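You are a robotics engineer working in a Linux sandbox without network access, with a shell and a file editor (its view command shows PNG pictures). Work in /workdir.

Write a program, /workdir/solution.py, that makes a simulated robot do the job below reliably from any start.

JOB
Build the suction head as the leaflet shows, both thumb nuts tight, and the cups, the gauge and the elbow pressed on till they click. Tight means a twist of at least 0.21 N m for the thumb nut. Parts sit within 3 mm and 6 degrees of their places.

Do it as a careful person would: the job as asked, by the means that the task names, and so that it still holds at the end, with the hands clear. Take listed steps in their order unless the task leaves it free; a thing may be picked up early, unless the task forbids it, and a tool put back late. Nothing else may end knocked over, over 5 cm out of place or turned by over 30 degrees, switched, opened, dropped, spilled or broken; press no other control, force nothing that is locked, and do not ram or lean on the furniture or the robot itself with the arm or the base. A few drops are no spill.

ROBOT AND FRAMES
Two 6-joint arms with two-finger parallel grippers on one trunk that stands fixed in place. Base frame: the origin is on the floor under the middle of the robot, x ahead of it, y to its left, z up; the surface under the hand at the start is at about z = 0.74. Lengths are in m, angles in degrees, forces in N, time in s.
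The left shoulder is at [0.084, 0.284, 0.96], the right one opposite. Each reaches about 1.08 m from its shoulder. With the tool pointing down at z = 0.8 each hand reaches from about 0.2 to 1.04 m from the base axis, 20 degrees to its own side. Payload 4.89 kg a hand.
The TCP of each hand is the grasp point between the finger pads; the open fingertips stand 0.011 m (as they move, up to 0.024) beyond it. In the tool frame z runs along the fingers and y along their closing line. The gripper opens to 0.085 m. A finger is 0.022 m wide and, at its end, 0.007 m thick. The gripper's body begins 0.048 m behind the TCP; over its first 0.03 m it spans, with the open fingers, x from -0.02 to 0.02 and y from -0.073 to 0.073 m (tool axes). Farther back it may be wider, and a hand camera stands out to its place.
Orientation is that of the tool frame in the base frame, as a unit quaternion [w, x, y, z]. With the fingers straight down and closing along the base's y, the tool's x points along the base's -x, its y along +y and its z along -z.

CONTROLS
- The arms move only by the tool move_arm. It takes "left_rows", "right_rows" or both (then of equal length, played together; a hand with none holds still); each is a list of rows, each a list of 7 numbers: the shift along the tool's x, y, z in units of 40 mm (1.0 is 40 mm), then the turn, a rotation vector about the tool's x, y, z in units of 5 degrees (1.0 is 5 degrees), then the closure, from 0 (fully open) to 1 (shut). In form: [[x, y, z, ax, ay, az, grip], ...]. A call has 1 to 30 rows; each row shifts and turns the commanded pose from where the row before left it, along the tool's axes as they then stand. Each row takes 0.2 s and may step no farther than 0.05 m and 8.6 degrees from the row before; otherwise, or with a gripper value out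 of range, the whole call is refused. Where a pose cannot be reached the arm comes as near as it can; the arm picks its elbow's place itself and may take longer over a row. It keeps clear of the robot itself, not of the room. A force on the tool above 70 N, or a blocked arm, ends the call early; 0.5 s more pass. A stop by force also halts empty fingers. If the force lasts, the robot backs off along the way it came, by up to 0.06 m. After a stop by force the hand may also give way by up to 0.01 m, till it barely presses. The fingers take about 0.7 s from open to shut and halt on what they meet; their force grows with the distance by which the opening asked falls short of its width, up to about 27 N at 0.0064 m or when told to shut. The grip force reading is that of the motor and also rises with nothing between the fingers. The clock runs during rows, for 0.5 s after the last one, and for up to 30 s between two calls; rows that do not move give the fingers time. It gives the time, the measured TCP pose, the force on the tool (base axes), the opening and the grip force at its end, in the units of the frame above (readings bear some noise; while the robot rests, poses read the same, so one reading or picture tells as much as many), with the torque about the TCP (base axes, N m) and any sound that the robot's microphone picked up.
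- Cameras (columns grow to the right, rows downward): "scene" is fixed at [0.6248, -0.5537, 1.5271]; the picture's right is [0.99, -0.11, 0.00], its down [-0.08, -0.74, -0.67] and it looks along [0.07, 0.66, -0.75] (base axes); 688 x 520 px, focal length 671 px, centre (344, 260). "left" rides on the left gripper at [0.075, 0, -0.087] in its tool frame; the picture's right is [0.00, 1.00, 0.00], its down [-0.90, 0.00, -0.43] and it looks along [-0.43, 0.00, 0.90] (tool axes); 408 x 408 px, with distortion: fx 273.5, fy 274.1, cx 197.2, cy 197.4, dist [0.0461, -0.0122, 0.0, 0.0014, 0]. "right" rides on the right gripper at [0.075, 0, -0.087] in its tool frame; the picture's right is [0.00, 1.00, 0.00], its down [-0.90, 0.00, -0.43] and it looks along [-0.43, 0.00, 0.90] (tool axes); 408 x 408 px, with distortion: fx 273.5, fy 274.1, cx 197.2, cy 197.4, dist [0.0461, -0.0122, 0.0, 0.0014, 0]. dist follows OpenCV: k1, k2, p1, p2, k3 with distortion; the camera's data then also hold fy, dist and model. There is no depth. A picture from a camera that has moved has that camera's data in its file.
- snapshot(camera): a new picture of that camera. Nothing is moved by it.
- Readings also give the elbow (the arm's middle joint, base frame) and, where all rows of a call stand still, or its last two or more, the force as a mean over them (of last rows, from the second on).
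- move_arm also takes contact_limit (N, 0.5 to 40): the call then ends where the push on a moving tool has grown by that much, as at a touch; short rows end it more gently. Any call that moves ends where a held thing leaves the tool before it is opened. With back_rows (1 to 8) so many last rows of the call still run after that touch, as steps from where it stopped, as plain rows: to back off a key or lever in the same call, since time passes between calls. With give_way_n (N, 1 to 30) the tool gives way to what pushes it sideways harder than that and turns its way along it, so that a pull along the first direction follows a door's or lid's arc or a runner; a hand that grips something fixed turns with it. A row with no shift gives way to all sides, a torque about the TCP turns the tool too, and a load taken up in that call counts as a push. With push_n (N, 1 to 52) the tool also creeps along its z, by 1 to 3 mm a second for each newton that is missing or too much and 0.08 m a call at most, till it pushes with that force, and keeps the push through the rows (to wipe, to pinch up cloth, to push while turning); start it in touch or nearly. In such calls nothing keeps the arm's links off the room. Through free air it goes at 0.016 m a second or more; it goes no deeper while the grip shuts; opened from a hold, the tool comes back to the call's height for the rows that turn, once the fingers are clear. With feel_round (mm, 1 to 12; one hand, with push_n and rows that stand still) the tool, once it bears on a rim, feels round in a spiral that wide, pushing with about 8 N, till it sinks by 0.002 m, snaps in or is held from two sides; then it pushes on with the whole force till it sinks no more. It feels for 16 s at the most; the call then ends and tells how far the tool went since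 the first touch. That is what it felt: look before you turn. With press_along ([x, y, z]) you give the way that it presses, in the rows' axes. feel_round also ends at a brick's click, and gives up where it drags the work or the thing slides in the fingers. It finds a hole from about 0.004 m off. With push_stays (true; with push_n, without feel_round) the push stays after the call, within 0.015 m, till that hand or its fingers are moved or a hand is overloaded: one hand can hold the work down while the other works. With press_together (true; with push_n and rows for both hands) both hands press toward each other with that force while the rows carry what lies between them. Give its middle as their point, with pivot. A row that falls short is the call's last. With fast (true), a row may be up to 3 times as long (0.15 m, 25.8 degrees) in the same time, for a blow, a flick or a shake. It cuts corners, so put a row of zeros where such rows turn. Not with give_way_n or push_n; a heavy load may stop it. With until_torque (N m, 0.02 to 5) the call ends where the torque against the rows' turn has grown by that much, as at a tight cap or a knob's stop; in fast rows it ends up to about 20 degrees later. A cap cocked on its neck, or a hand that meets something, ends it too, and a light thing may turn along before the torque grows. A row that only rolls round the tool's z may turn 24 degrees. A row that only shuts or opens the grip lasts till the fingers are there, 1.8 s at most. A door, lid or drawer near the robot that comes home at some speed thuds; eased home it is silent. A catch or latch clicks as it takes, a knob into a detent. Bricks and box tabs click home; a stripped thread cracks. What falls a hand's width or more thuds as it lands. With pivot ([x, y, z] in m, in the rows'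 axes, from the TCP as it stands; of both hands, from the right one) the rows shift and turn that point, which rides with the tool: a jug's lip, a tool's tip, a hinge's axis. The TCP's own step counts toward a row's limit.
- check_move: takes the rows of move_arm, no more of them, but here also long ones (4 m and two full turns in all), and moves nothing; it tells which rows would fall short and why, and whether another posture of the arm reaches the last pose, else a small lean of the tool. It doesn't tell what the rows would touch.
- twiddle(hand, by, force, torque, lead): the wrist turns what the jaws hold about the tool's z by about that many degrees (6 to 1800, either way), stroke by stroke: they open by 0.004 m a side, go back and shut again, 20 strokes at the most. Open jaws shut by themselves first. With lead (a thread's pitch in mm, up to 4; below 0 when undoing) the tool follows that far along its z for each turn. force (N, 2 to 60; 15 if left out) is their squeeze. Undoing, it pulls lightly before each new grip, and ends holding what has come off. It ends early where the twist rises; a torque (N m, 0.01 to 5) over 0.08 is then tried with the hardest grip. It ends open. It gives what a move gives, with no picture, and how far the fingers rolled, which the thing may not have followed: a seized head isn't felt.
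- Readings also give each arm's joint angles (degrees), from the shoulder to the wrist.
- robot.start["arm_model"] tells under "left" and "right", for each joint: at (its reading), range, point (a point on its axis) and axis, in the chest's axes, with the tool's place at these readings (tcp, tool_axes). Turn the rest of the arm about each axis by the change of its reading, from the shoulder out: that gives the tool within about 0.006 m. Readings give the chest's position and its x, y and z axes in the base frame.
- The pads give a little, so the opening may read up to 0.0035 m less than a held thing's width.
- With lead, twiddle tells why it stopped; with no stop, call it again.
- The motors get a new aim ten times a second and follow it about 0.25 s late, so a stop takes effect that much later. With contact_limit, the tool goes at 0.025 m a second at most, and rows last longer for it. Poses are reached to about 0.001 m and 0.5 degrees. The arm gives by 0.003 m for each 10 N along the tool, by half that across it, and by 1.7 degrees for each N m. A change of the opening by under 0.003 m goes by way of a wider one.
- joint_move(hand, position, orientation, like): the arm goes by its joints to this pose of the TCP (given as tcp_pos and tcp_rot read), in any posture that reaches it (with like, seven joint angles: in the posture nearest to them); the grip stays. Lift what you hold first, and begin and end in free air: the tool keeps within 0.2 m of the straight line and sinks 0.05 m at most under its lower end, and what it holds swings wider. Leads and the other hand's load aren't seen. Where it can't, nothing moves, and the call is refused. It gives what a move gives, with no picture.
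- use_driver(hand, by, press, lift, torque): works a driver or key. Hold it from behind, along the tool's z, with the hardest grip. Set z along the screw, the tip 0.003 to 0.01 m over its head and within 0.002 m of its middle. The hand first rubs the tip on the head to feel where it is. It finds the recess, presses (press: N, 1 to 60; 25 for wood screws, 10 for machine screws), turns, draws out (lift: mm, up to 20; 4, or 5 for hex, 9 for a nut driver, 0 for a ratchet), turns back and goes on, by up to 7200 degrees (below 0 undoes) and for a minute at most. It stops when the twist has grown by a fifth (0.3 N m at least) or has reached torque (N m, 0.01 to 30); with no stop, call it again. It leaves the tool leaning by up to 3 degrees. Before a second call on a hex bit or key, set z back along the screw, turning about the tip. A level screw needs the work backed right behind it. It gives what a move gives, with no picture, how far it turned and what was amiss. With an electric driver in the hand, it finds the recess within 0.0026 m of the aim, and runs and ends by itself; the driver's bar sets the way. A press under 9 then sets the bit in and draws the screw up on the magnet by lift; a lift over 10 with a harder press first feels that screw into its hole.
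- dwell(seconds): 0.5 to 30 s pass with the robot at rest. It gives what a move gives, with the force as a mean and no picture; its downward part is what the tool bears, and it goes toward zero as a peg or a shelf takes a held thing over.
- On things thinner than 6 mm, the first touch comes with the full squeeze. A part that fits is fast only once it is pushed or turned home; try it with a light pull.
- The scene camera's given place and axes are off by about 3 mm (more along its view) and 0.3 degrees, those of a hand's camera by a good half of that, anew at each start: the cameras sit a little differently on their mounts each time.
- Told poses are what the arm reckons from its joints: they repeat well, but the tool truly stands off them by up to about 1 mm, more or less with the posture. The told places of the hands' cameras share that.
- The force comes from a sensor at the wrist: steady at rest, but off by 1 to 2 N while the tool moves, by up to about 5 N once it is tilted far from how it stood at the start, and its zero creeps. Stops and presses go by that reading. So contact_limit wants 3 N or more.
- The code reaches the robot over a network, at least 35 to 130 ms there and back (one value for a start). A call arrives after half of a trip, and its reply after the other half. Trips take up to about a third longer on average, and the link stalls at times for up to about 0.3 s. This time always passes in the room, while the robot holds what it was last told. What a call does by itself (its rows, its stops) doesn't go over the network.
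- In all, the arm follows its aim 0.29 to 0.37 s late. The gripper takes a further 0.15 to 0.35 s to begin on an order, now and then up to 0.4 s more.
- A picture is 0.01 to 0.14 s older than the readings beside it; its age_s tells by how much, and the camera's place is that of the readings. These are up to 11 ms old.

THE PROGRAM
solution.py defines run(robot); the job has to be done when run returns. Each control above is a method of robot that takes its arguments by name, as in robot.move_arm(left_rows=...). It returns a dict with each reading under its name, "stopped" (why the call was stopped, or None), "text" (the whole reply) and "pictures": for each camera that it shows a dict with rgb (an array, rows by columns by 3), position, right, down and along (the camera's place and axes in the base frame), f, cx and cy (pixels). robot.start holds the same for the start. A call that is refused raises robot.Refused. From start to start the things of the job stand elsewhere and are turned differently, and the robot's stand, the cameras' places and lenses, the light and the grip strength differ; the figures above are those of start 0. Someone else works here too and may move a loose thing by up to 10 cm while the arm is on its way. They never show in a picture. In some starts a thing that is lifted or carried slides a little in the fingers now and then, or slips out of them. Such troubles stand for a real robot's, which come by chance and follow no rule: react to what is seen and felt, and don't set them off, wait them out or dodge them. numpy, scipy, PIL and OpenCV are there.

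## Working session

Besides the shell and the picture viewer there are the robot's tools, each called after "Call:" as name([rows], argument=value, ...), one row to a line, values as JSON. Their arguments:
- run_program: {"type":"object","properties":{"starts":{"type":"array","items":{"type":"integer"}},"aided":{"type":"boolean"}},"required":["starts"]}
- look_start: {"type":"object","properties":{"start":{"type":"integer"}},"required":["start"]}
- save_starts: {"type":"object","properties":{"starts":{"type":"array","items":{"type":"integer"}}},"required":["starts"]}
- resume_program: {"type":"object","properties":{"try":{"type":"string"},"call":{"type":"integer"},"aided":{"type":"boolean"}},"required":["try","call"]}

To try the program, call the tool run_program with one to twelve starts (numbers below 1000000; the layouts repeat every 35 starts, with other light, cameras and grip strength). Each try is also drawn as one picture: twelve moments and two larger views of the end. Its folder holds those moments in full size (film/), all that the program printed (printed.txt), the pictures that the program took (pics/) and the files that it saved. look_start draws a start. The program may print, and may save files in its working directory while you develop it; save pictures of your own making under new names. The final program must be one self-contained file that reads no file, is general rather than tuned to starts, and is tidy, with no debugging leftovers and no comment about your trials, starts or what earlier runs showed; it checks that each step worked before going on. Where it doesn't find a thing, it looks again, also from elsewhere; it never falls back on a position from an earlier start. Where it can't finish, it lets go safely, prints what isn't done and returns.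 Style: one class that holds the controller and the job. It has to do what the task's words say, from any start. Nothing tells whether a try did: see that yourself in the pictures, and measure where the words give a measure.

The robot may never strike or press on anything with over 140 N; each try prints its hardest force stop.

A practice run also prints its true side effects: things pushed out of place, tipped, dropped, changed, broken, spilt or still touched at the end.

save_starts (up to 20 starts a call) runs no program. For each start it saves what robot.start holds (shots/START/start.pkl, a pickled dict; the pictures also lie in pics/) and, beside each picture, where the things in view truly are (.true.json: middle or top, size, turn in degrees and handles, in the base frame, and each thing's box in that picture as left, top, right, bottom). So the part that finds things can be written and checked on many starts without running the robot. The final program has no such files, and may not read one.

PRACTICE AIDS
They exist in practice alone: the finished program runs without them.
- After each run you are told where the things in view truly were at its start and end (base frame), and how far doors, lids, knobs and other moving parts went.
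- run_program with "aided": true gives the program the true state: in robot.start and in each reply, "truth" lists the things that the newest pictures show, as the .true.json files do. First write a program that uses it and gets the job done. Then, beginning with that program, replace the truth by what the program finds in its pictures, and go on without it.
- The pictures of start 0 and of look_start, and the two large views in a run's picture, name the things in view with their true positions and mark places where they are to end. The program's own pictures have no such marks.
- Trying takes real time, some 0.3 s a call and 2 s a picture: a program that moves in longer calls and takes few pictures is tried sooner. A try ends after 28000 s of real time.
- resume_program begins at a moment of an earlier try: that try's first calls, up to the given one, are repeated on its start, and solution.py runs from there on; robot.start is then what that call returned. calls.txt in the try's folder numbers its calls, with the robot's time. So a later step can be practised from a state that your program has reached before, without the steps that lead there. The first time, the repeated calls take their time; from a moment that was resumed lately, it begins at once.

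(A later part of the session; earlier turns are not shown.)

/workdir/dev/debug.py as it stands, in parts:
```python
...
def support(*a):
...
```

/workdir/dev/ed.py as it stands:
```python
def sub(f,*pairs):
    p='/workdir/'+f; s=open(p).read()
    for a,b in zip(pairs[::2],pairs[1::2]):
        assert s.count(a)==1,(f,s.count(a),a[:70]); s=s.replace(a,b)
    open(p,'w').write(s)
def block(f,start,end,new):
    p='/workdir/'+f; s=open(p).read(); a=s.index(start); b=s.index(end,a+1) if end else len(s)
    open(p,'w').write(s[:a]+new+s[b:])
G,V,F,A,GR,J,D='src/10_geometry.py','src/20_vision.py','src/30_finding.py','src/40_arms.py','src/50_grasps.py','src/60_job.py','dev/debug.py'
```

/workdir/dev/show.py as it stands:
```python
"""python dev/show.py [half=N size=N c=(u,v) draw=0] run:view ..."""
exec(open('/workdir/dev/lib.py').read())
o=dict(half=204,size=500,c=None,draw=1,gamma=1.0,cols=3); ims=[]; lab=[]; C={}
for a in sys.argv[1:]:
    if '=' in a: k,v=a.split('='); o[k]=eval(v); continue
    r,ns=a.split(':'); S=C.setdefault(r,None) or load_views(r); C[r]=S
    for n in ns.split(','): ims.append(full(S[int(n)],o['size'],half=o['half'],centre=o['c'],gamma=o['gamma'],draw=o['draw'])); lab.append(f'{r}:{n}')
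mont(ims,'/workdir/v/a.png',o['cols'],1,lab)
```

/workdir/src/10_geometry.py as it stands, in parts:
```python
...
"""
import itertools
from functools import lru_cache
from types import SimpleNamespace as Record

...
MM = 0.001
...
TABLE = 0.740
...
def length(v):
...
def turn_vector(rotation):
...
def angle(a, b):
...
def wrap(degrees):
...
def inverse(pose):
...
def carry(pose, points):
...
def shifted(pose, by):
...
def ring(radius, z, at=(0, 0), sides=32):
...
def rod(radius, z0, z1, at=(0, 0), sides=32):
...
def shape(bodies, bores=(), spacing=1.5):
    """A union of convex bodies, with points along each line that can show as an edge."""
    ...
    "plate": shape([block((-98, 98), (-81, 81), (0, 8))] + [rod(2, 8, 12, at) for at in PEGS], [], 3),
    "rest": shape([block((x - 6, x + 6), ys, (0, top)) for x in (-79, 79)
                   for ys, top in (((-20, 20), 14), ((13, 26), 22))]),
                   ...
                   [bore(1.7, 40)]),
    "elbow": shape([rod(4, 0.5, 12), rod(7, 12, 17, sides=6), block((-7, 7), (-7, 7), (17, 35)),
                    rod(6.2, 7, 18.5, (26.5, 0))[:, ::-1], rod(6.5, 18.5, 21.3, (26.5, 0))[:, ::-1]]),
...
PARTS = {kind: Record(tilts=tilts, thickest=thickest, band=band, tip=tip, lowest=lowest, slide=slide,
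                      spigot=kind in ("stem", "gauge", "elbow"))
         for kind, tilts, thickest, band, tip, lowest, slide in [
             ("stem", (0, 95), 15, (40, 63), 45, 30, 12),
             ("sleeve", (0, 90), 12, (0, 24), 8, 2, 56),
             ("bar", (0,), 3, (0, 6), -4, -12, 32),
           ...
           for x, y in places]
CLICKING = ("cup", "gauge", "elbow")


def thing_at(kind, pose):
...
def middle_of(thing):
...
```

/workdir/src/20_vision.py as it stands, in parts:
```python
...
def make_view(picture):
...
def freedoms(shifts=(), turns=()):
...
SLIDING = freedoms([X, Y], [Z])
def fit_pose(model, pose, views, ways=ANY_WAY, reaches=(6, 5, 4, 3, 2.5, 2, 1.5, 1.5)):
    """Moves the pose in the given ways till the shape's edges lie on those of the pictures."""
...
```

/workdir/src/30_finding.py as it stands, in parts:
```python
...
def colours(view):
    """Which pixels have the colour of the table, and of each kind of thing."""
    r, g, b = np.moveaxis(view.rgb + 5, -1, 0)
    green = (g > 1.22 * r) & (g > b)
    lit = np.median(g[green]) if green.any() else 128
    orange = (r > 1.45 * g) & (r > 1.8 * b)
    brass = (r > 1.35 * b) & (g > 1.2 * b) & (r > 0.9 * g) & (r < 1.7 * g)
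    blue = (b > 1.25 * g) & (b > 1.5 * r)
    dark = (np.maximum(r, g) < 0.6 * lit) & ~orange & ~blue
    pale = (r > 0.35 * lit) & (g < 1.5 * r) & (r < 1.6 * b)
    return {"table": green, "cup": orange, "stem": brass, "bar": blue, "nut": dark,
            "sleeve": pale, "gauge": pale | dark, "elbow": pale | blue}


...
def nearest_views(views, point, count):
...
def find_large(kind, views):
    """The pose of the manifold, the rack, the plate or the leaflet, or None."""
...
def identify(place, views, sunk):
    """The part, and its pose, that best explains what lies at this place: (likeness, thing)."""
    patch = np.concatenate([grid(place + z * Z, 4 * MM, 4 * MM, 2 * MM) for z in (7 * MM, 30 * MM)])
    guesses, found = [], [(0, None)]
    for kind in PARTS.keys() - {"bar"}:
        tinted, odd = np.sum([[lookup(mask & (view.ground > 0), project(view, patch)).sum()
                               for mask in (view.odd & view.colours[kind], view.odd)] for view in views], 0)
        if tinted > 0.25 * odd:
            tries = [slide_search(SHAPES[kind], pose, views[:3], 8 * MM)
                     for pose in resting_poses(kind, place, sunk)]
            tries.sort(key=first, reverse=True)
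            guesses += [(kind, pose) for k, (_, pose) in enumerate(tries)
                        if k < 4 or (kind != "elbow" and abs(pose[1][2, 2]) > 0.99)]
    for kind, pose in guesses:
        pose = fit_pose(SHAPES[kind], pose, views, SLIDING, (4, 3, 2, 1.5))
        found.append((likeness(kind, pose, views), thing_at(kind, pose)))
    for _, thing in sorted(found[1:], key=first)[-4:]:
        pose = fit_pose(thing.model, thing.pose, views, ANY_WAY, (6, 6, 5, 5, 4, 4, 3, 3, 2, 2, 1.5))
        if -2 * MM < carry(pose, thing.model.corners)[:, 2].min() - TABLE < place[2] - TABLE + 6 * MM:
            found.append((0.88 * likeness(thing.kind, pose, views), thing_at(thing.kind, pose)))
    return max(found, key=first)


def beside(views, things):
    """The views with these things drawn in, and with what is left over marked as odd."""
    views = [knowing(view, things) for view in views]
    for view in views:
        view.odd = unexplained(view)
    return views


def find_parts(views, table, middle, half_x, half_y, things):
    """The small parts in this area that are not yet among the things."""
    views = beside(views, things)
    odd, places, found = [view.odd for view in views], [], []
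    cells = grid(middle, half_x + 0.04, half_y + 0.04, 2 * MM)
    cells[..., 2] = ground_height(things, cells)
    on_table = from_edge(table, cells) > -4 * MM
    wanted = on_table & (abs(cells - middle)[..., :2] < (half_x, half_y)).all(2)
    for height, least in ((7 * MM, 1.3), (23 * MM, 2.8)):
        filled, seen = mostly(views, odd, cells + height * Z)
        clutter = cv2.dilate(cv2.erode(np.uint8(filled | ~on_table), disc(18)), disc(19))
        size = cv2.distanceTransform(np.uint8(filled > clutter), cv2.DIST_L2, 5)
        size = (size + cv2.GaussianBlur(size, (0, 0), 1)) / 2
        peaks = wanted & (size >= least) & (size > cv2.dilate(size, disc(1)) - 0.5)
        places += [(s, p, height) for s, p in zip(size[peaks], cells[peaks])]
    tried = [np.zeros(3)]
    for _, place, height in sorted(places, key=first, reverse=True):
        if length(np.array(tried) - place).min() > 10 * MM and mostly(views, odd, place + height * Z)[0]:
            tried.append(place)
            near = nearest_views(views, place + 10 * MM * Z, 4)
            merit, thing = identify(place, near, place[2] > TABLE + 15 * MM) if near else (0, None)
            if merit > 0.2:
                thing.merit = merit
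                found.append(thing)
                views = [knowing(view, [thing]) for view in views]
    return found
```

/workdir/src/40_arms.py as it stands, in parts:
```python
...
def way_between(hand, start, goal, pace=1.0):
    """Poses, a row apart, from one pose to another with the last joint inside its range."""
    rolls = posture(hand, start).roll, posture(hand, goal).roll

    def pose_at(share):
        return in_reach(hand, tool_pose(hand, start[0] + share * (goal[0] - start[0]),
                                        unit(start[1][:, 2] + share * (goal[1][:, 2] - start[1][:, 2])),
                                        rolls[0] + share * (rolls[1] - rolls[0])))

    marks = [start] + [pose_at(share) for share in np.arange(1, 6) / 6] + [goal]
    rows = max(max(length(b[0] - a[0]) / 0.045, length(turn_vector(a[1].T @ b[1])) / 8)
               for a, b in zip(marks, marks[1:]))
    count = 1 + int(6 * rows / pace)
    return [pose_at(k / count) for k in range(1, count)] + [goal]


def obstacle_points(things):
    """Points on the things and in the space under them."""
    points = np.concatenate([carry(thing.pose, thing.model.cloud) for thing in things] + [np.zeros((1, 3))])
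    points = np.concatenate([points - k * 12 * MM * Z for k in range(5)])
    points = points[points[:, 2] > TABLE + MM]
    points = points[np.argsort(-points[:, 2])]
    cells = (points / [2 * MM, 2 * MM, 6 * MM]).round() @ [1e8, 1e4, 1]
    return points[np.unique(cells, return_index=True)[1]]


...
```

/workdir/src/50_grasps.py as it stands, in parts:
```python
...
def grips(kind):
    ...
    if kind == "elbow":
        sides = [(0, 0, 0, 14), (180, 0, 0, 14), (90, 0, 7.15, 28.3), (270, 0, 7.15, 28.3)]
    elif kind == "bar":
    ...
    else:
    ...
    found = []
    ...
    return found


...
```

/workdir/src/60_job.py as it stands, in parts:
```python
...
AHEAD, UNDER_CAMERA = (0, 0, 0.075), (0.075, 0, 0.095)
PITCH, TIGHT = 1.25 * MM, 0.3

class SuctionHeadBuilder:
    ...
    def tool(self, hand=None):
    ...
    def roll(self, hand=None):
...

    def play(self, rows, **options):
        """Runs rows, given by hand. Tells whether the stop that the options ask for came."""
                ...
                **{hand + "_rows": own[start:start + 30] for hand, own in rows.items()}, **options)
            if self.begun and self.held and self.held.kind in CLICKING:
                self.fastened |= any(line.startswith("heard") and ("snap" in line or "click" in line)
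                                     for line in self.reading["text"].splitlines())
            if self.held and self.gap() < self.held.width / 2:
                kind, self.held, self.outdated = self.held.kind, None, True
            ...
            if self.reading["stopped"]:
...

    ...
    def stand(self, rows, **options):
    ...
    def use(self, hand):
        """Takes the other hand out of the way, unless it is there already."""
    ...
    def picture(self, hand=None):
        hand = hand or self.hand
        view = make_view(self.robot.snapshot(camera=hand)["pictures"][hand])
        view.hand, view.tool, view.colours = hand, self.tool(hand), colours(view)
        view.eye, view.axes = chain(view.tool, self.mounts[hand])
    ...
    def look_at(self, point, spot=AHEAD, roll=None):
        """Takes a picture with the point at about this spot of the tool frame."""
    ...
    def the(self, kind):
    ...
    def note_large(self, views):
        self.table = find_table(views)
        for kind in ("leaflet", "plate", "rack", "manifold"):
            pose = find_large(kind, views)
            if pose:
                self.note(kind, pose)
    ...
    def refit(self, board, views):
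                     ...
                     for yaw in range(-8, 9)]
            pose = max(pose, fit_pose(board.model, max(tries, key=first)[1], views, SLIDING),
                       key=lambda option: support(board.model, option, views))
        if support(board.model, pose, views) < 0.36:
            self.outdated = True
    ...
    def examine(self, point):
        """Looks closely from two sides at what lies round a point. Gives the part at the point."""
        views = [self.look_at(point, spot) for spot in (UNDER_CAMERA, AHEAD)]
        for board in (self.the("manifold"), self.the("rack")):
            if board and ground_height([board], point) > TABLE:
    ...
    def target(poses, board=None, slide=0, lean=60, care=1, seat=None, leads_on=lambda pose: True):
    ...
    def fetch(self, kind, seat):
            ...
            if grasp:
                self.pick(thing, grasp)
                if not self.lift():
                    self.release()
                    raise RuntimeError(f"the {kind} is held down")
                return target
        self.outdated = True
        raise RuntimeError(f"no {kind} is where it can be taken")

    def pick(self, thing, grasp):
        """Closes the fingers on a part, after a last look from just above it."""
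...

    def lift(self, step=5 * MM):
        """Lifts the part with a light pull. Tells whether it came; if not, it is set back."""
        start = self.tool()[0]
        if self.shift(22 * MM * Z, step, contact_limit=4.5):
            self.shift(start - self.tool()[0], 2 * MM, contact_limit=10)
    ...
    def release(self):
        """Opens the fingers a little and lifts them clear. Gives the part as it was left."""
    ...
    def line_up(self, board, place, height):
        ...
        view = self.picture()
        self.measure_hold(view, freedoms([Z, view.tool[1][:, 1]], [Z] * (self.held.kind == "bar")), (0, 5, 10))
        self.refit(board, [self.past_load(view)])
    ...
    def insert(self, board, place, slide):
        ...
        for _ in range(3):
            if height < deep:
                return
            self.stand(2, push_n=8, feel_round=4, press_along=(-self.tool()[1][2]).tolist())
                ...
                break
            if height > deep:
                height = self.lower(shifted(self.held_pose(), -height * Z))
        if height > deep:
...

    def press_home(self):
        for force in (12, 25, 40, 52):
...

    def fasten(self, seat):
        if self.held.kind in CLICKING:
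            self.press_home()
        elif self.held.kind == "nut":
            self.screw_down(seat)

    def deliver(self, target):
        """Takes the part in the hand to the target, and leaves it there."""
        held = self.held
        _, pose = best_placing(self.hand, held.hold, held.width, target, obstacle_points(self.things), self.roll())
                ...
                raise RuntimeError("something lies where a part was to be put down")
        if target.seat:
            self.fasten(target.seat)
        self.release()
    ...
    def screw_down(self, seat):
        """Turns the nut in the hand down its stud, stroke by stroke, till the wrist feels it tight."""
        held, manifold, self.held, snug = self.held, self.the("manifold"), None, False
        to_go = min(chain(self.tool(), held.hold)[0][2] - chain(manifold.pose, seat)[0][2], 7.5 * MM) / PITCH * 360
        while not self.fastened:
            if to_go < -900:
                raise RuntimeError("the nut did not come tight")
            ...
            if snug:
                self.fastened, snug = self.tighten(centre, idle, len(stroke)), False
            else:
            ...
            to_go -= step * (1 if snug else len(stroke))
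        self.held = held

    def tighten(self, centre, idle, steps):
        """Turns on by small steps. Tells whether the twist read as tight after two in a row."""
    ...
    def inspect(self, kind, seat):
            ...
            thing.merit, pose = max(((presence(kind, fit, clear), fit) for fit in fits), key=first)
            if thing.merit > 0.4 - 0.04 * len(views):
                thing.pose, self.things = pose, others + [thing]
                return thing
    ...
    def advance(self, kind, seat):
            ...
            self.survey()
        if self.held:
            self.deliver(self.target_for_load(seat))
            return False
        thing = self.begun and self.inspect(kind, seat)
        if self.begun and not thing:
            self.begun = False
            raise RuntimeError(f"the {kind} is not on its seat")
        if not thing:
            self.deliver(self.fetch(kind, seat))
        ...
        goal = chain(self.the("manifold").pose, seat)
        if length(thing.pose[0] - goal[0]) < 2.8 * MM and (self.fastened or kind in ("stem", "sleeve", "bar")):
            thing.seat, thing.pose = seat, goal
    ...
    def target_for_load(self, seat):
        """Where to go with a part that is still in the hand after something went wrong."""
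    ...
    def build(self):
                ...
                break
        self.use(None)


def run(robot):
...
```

View /workdir/v/a.png

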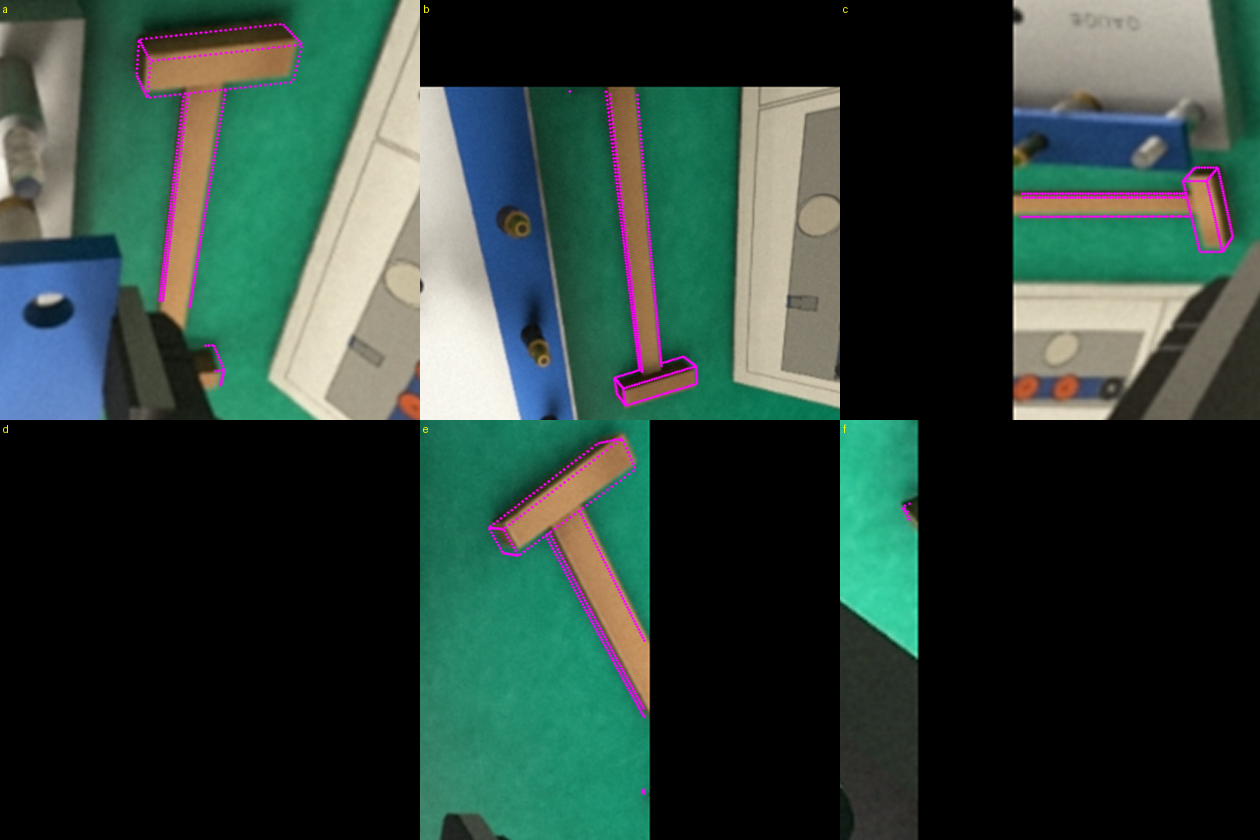

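```bash
cd /workdir && cat > /tmp/p.py <<'EOF'
exec(open('/workdir/dev/ed.py').read())
block(G,'    "rest": shape','    "leaflet"','''    "rest": shape([block((x - 6, x + 6), (-22, 22), (0, 14)) for x in (-78, 78)]
                  + [block((-78, 78), (-6, 6), (0, 4))], [], 3),
''')
block(G,'    "elbow": shape','}\n\n# tilts','''    "elbow": shape([rod(4, 0.5, 12), rod(7.2, 12, 17.2, sides=6),
                    block((-7.1, 7.1), (-7.1, 7.1), (17.2, 34.5)),
                    rod(6.5, 7.1, 18, (27, 0))[:, ::-1], rod(6.9, 18, 21.1, (27, 0))[:, ::-1]],
                   [(ring(3.8, 21.1, (27, 0), 20)[:, ::-1], X)]),
''')
sub(GR,'[(0, 0, 0, 14), (180, 0, 0, 14), (90, 0, 7.15, 28.3), (270, 0, 7.15, 28.3)]','[(0, 0, 0, 15), (180, 0, 0, 15), (90, 0, 6.8, 28.5), (270, 0, 6.8, 28.5)]')
block(A,'    marks = [start]','\n\ndef obstacle_points','''    count = 1
    while count < 200:
        way = [pose_at(k / count) for k in range(1, count)] + [goal]
        excess = max(max(length(b[0] - a[0]) / 0.045, length(turn_vector(a[1].T @ b[1])) / 8)
                     for a, b in zip([start] + way, way)) / pace
        if excess < 1 and abs(rolls[1] - rolls[0]) < 20 * count:
            return way
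        count = max(count + 1, int(count * excess))
    raise RuntimeError("the arm has no smooth way to its pose")
''')
sub(F,'''    return {"table": green, "cup": orange, "stem": brass, "bar": blue, "nut": dark,
            "sleeve": pale, "gauge": pale | dark, "elbow": pale | blue}''','''    return {"table": green, "cup": orange, "stem": brass, "bar": blue, "sleeve": pale,
            "nut": dark | (pale & (g < 1.05 * lit)), "gauge": pale | dark, "elbow": pale | blue}''',
'''        if -2 * MM < carry(pose, thing.model.corners)[:, 2].min() - TABLE < place[2] - TABLE + 6 * MM:
''','''        raised = carry(pose, thing.model.middle)[2] - middle_of(thing)[2]
        if angle(pose[1][:, 2], thing.pose[1][:, 2]) < 5 and abs(raised) < 3 * MM:
            pose = fit_pose(thing.model, shifted(pose, -raised * Z), views, freedoms([X, Y], EYE))
        if -2 * MM < carry(pose, thing.model.corners)[:, 2].min() - TABLE < place[2] - TABLE + 6 * MM:
''','''def beside(''','''def overlaps(thing, others):
    """Whether a part would reach into other things, its spigot apart."""
    cloud = thing.model.cloud
    points = carry(thing.pose, cloud[cloud[:, 2] >= 12 * MM * PARTS[thing.kind].spigot])
    inside = [(carry(inverse(other.pose), points) @ planes[:, :3].T + planes[:, 3]).max(1) < -2 * MM
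              for other in others for planes in other.model.planes]
    return np.any(inside, axis=0).mean() > 0.1


def beside(''','if merit > 0.2:\n','if merit > 0.2 and not overlaps(thing, things + found):\n')
sub(J,'''            if self.begun and self.held and self.held.kind in CLICKING:
                self.fastened |= any(line.startswith("heard") and ("snap" in line or "click" in line)
                                     for line in self.reading["text"].splitlines())
''','''            self.listen(self.reading)
''','''    def play(self, rows''','''    def listen(self, reply):
        """Notes the snap of a part that clicks home, and the pop of one that comes off again."""
        for line in reply["text"].splitlines():
            for sound in re.findall("snap|click|pop", line) if line.startswith("heard") else ():
                self.fastened = sound != "pop"

    def play(self, rows''','''        view = make_view(self.robot.snapshot(camera=hand)["pictures"][hand])
''','''        reply = self.robot.snapshot(camera=hand)
        self.listen(reply)
        view = make_view(reply["pictures"][hand])
''','''            pose = find_large(kind, views)
            if pose:''','''            pose, known = find_large(kind, views), self.the(kind)
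            near = known and nearest_views(views, known.pose[0], 6)
            if near:
                kept = fit_pose(known.model, known.pose, near, SLIDING)
                if support(known.model, kept, near) > (0.85 * support(known.model, pose, near) if pose else 0.3):
                    pose = kept
            if pose:''','''            pose = max(pose, fit_pose(board.model, max(tries, key=first)[1], views, SLIDING),
                       key=lambda option: support(board.model, option, views))
''','''            moved = fit_pose(board.model, max(tries, key=first)[1], views, SLIDING)
            if support(board.model, moved, views) > support(board.model, pose, views) + 0.12:
                pose = moved
''','''        views = [self.look_at(point, spot) for spot in (UNDER_CAMERA, AHEAD)]
''','''        roll = wrap(self.roll() + 70 * min(self.failures, 1))
        views = [self.look_at(point, spot, roll) for spot in (UNDER_CAMERA, AHEAD)]
''','''    def lift(self, step=5 * MM):''','''    def lift(self, step=5 * MM):''','contact_limit=4.5):','contact_limit=8 if self.held.kind in CLICKING else 4.5):',
'''            if thing.merit > 0.4 - 0.04 * len(views):
                thing.pose''','''            settled = len(views) == 3 or length(pose[0] - goal[0]) < SEATED
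            if settled and thing.merit > 0.4 - 0.04 * len(views):
                thing.pose''','< 2.8 * MM and (self.fastened','< SEATED and (self.fastened','PITCH, TIGHT = 1.25 * MM, 0.3','PITCH, SEATED, TIGHT = 1.25 * MM, 3 * MM, 0.3',
'''        self.pick(thing, grasp)
        if not self.lift(MM):
            self.fastened = False
            self.fasten(seat)
            self.release()''','''        self.pick(thing, grasp)
        self.fastened = False
        if kind in CLICKING:
            self.fasten(seat)
        if self.fastened or not self.lift(MM):
            self.fasten(seat)
            self.release()''','''        if target.seat:
            self.fasten(target.seat)''','''        if target.seat and held.kind in FASTENED:
            self.fasten(target.seat)''','kind in ("stem", "sleeve", "bar")):','kind not in FASTENED):',
'''            if height < deep:
                return''','''            if height < deep or self.fastened:
                return''','''        if height > deep:
            raise''','''        if height > deep and not self.fastened:
            raise''')
block(J,'    def press_home','    def deliver','''    def fasten(self, seat):
        """Screws a nut down; presses any other part, till it clicks."""
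        if self.held.kind == "nut":
            self.screw_down(seat)
        for force in (12, 25):
            if not self.fastened:
                self.stand(8, push_n=force, press_along=(-self.tool()[1][2]).tolist())

''')
sub(J,'(0, 5, 10))','(0, 5, -5, 10, -10))')
sub(G,'CLICKING = ("cup", "gauge", "elbow")\n','CLICKING = ("cup", "gauge", "elbow")\nFASTENED = CLICKING + ("nut",)\n','import itertools\n','import itertools\nimport re\n')
EOF
python /tmp/p.py; cat dev/t4.py | head -40; grep -h -B7 -A12 "slipped" runs/016_start2/log.txt | cut -c1-200
```

```text
exec(open('/workdir/dev/lib.py').read())
import json
NAME={'brass stem':'stem','nylon sleeve':'sleeve','suction cup':'cup','thumb nut':'nut'}
_id=identify; calls=[]
def identify(*a):
    r=_id(*a); calls.append((a[0],r)); return r
for s in map(int,sys.argv[1:]):
    S=pickle.load(open(f'runs/008_start{s}/shots.pkl','rb')); V=[shotview(x) for x in S]
    T=json.load(open(f'shots/{s}/pics/000_scene.true.json'))['things']
    m=find_large('manifold',V); tm=np.array(T[0]['centre'])
    for k in (0,1):
        d=fit_pose(SHAPES['manifold'],m,V[k::2],LEVEL)[0]-[tm[0],tm[1],0.7403]
        for v in V[k::2]: v.eye=v.eye-d
    things=[thing_at(k,find_large(k,V)) for k in ('manifold','bar','rack','plate','leaflet')]
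    things.append(thing_at('rest',shifted(things[1].pose,-0.014*Z)))
    t0=time.time(); calls.clear()
    F=find_parts(V,things,find_table(V),np.array([0.77,0,0]),0.4,0.7)
    print('start',s,'time',round(time.time()-t0,1),'tried',len(calls),'rejected',[round(r[0],2) for p,r in calls if 0.05<r[0]<=0.2])
    out=[]
    for t in T:
        if t['name'] in NAME:
            f=min(F,key=lambda f:length(middle_of(f)-t['centre'])); d=length(middle_of(f)-t['centre'])/MM; tilt=angle(f.pose[1][:,2],Z)
            if d>15: out.append(f"MISSED {t['name']} {t['centre']}"); continue
            F=[x for x in F if x is not f]
            out.append(f"{f.kind}:{f.merit:.2f}"+(f"[{t['name']} d{d:.0f} tilt {tilt:.0f}/{t['tilt']}]" if f.kind!=NAME[t['name']] or d>3 or abs(tilt-t['tilt'])>8 else ''))
    print('  ',' '.join(out)); print('   rest:',[(f.kind,round(f.merit,2),round(angle(f.pose[1][:,2],Z)),*f.pose[0].round(3).tolist()[:2]) for f in F])
if len(sys.argv)==2:
    print([(*p.round(3).tolist(),round(r[0],2)) for p,r in calls if r[0]<0.3])
    ims=[]
    for i in (1,3,7,8,10,11):
        v=knowing(V[i],things); o=unexplained(v); im=v.rgb.copy(); im[v.ground==0]*=0.3; im[v.ground==0,2]+=80; im[o]=im[o]*0.5+np.array([127,0,127]); ims.append(im.astype(np.uint8))
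    mont(ims,'v/a.png',3,1.2)
[441 t735 r646]   refit v119 manifold [-0.12  0.31] -0.05 sup 0.75
[441 t735 r646]  INSPECT v119+1 cup 0.76 [0.3 0.2 0.5] True
[441 t735 r646] == STEP 13 cup
[446 t746 r652]  examine v122 right cup(0.66 [ 0.9646 -0.2027  0.752 ] tilt0) [1.  0.8 0. ] new: []
[446 t746 r652]  move right cost 0.14 lean 5->5 open 0.042 to seat
[451 t753 r656]   hold v123 d [ 0.08  0.01 -0.01] [0. 0. 0.] sup 0.70 gap 27.6
[451 t753 r656]   picked pres 0.73 [-1.   0.1 -0.3]
[453 t757 r658] TROUBLE v124 pres0.73 RuntimeError: the cup slipped out of the fingers ['install', 'advance', 'deliver', 'insert', 'line_up', 'travel', 'follow', 'play']
[474 t775 r687] SURVEY v136 gauge:0.60 cup:0.58/67 cup:0.47/180 elbow:0.40/90 manifold(1.00 [0.7665 0.0937 0.7745] tilt0)
[476 t792 r693]   refit v136 manifold [-0.22  0.03] -0.06 sup 0.68
[478 t796 r694]   refit v137 manifold [0.4  0.06] -0.01 sup 0.73
[480 t799 r696]   refit v138 manifold [0.03 0.05] 0.01 sup 0.72
[480 t799 r697]  INSPECT v136+3 cup None None False
[480 t799 r697] TROUBLE v139 pres0.00 RuntimeError: the cup is not on its seat ['install', 'advance']
[488 t809 r702]  examine v141 right cup(0.55 [ 0.9355 -0.2416  0.752 ] tilt180) [0.5 0.5 0. ] new: []
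[488 t809 r702]  move right cost 4.59 lean 45->45 open 0.039 to table
[493 t817 r708]   hold v142 d [ 0.1   0.01 -0.1 ] [ 0. -0.  0.] sup 0.67 gap 24.8
[493 t817 r708]   picked pres 0.68 [ 0.  -0.2 -0.3]
[496 t828 r714]   lowered [-0.29  0.15 -0.79] [-1.6, -1.6, 0.7] stop
[502 t834 r718]  examine v145 right cup(0.60 [ 0.662  -0.0944  0.7511] tilt67) [ 2.3 -4.6 -2.2] new: []
```

```bash
cd /workdir && cat > /tmp/p.py <<'EOF'
exec(open('/workdir/dev/ed.py').read())
sub(J,'''                break
        self.use(None)
''','''                break
        try:
            if self.held:
                self.deliver(self.target_for_load(None))
            self.use(None)
        except (RuntimeError, self.robot.Refused) as trouble:
            print(f"While clearing the hands: {trouble}.")
''','held, manifold, self.held, snug = self.held, self.the("manifold"), None, False','held, self.held, manifold = self.held, None, self.the("manifold")\n        snug = tight = False',
'        while not self.fastened:\n            if to_go','        while not tight:\n            if to_go','self.fastened, snug = self.tighten','tight, snug = self.tighten',
'        self.held = held\n\n    def tighten','        self.held, self.fastened = held, True\n\n    def tighten')
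EOF
python /tmp/p.py; python dev/mk.py from=016_start8:10 limit=3000
```

```text
resume at call 382
1675 lines
```

Call:
resume_program(try="016_start8", call=382, aided=true)

```text
start 8: the program ran to its end; ended at 1422 s after 543 calls; force stops 0; side effects: none; picture: runs/017_start8/film.png
truly, at the start (base frame, m): vacuum manifold middle [0.894, 0.072, 0.774], turned -94.0 degrees; brass stem middle [0.812, 0.473, 0.783], turned -120.0 degrees; nylon sleeve middle [0.958, -0.249, 0.76], turned 147.0 degrees; brass stem middle [0.782, 0.421, 0.783], turned -120.0 degrees; nylon sleeve middle [0.73, -0.23, 0.752], turned -41.0 degrees; brass stem middle [0.864, 0.443, 0.783], turned -120.0 degrees; nylon sleeve middle [0.796, -0.008, 0.752], turned -133.0 degrees; brass stem middle [0.834, 0.391, 0.783], turned -120.0 degrees; nylon sleeve middle [1.036, -0.042, 0.752], turned 171.0 degrees; clamp bar middle [0.985, 0.1, 0.757], turned -90.0 degrees; suction cup middle [0.735, 0.12, 0.752], turned 79.0 degrees; suction cup middle [0.724, 0.009, 0.752], turned -58.0 degrees; suction cup middle [0.713, -0.077, 0.752], turned 72.0 degrees; suction cup middle [0.889, -0.223, 0.76], turned 173.0 degrees; thumb nut middle [0.904, -0.11, 0.756], turned 87.0 degrees; thumb nut middle [0.804, -0.315, 0.747], turned -94.0 degrees
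truly, at the end (base frame, m): vacuum manifold middle [0.895, 0.072, 0.774], turned -95.0 degrees; brass stem middle [0.911, 0.004, 0.784], turned -124.0 degrees; brass stem middle [0.915, 0.048, 0.784], turned -155.0 degrees; brass stem middle [0.919, 0.092, 0.784], turned -126.0 degrees; brass stem middle [0.923, 0.136, 0.784], turned -140.0 degrees; clamp bar middle [0.916, 0.071, 0.793], turned -95.0 degrees; suction cup middle [0.923, 0.136, 0.824], turned 89.0 degrees; suction cup middle [0.919, 0.092, 0.824], turned -123.0 degrees; suction cup middle [0.915, 0.048, 0.824], turned 66.0 degrees; suction cup middle [0.911, 0.004, 0.824], turned -134.0 degrees; thumb nut middle [0.927, 0.185, 0.803], turned 88.0 degrees; thumb nut middle [0.906, -0.046, 0.803], turned -91.0 degrees; vacuum gauge middle [0.877, 0.118, 0.768], turned -100.0 degrees; air elbow middle [0.967, 0.393, 0.747], turned -58.0 degrees
Trying again: no elbow is where it can be taken.
Trying again: no elbow is where it can be taken.
Trying again: no elbow is where it can be taken.
Trying again: no elbow is where it can be taken.
Trying again: no elbow is where it can be taken.
Trying again: no elbow is where it can be taken.
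Trying again: no elbow is where it can be taken.
Trying again: no elbow is where it can be taken.
Trying again: no elbow is where it can be taken.
Trying again: no elbow is where it can be taken.
Trying again: no elbow is where it can be taken.
Not done: elbow
```

```bash
cd /workdir && python dev/sum.py 017; awk '/STEP 10/,/STEP 11/' runs/017_start8/log.txt | cut -c1-150 | tail -n +7 | head -50; awk '/STEP 16/,0' runs/017_start8/log.txt | cut -c1-170 | tail -12
```

```text
017_start8 last: 16elbow | [925 t1422 r948] END
     15gauge feel @653 
     16elbow no elbow is where it can be taken @661/v61 x11
[399 t679 r363]   refit v4 manifold [ 0.04 -0.67] -0.23 sup 0.65
[401 t681 r364]   lined [ 0.05 -0.04 16.21] [ 0.51 -0.48  0.  ]
[402 t683 r365]   lowered [-0.52  0.2   7.31] [0.6, 0.0, 0.7] stop
[405 t686 r368]   refit v5 manifold [-0.33 -0.49] -0.01 sup 0.61
[411 t694 r374]   refit v6 manifold [-0.28  0.3 ] -0.06 sup 0.62
[417 t702 r381]   refit v7 manifold [ 0.21 -0.15] 0.02 sup 0.62
[423 t709 r387]   refit v8 manifold [-0.09 -0.02] 0.01 sup 0.59
[429 t717 r393]   refit v9 manifold [-0.4   0.13] -0.07 sup 0.62
[435 t725 r400]   refit v10 manifold [ 0.1  -0.44] -0.08 sup 0.60
[441 t733 r406]   refit v11 manifold [0.01 0.01] 0.03 sup 0.62
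[447 t741 r413]   refit v12 manifold [-0.01 -0.14] -0.16 sup 0.62
[453 t749 r419]   refit v13 manifold [-0.15  0.18] 0.07 sup 0.59
[459 t756 r425]   refit v14 manifold [-0.07  0.22] -0.13 sup 0.61
[465 t764 r432]   refit v15 manifold [ 0.52 -0.25] 0.25 sup 0.61
[471 t772 r438]   refit v16 manifold [ 0.05 -0.22] -0.01 sup 0.61
[477 t779 r444]   refit v17 manifold [-0.09 -0.04] -0.04 sup 0.61
[483 t787 r450]   refit v18 manifold [-0.04  0.31] 0.14 sup 0.59
[489 t795 r457]   refit v19 manifold [-0.43 -0.3 ] -0.15 sup 0.61
[495 t802 r463]   refit v20 manifold [ 0.22 -0.25] -0.1 sup 0.62
[501 t810 r470]   refit v21 manifold [-0.2   0.02] 0.07 sup 0.60
[507 t819 r478]   refit v22 manifold [0.23 0.1 ] -0.09 sup 0.60
[513 t827 r485]   refit v23 manifold [-0.33  0.12] 0.08 sup 0.61
[519 t834 r492]   refit v24 manifold [ 0.23 -0.18] -0.15 sup 0.60
[525 t845 r504]   refit v25 manifold [-0.44  0.09] 0.11 sup 0.63
[531 t856 r517]   refit v26 manifold [-0.02 -0.22] -0.16 sup 0.60
[534 t865 r528]    play {'fast': False, 'until_torque': 0.1} went [-0.5  1.5 -0.1] F [-0.4, -1.1, 0.5] M -0.07 stopped in row 16 (right hand): the tor
[537 t868 r531]   refit v27 manifold [0.03 0.06] -0.03 sup 0.53
[551 t884 r551]   tighten True idle 0.00 [0.08, 0.11, 0.1, 0.1, 0.16, 0.18, 0.15, 0.26, 0.22, 0.28, 0.31, 0.4]
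[555 t889 r554]   refit v28 manifold [ 0.1  -0.08] -0.04 sup 0.63
[555 t889 r555]  INSPECT v28+1 nut 0.67 [-0.  0.  0.] True
[555 t889 r555] == STEP 11 cup
[869 t1338 r881]  examine v173 left elbow(0.45 [0.9668 0.3934 0.7468] tilt92) [-0.1 -0.  -0.3] new: []
[869 t1338 r883]  move None to seat
[869 t1338 r883] TROUBLE v173 pres0.21 RuntimeError: no elbow is where it can be taken ['install', 'advance', 'fetch']
[890 t1360 r904] SURVEY v185 elbow:0.44/90 manifold(1.00 [0.894  0.072  0.7745] tilt0)
[895 t1375 r911]  examine v187 left elbow(0.42 [0.967  0.3933 0.7471] tilt93) [ 0.2 -0.1  0. ] new: []
[895 t1375 r913]  move None to seat
[895 t1375 r913] TROUBLE v187 pres0.21 RuntimeError: no elbow is where it can be taken ['install', 'advance', 'fetch']
[916 t1397 r934] SURVEY v199 elbow:0.46/90 manifold(1.00 [0.8945 0.0717 0.7745] tilt0)
[922 t1411 r942]  examine v201 left elbow(0.45 [0.9667 0.3934 0.7471] tilt90) [-0.5  0.2  0. ] new: []
[922 t1411 r944]  move None to seat
[922 t1411 r944] TROUBLE v201 pres0.21 RuntimeError: no elbow is where it can be taken ['install', 'advance', 'fetch']
[925 t1422 r948] END
```

```bash
cd /workdir && python dev/show.py size=480 017_start8:200 half=100 "c=(0.967,0.393,0.747)" draw=0 017_start8:199
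```

```text
(no output)
```

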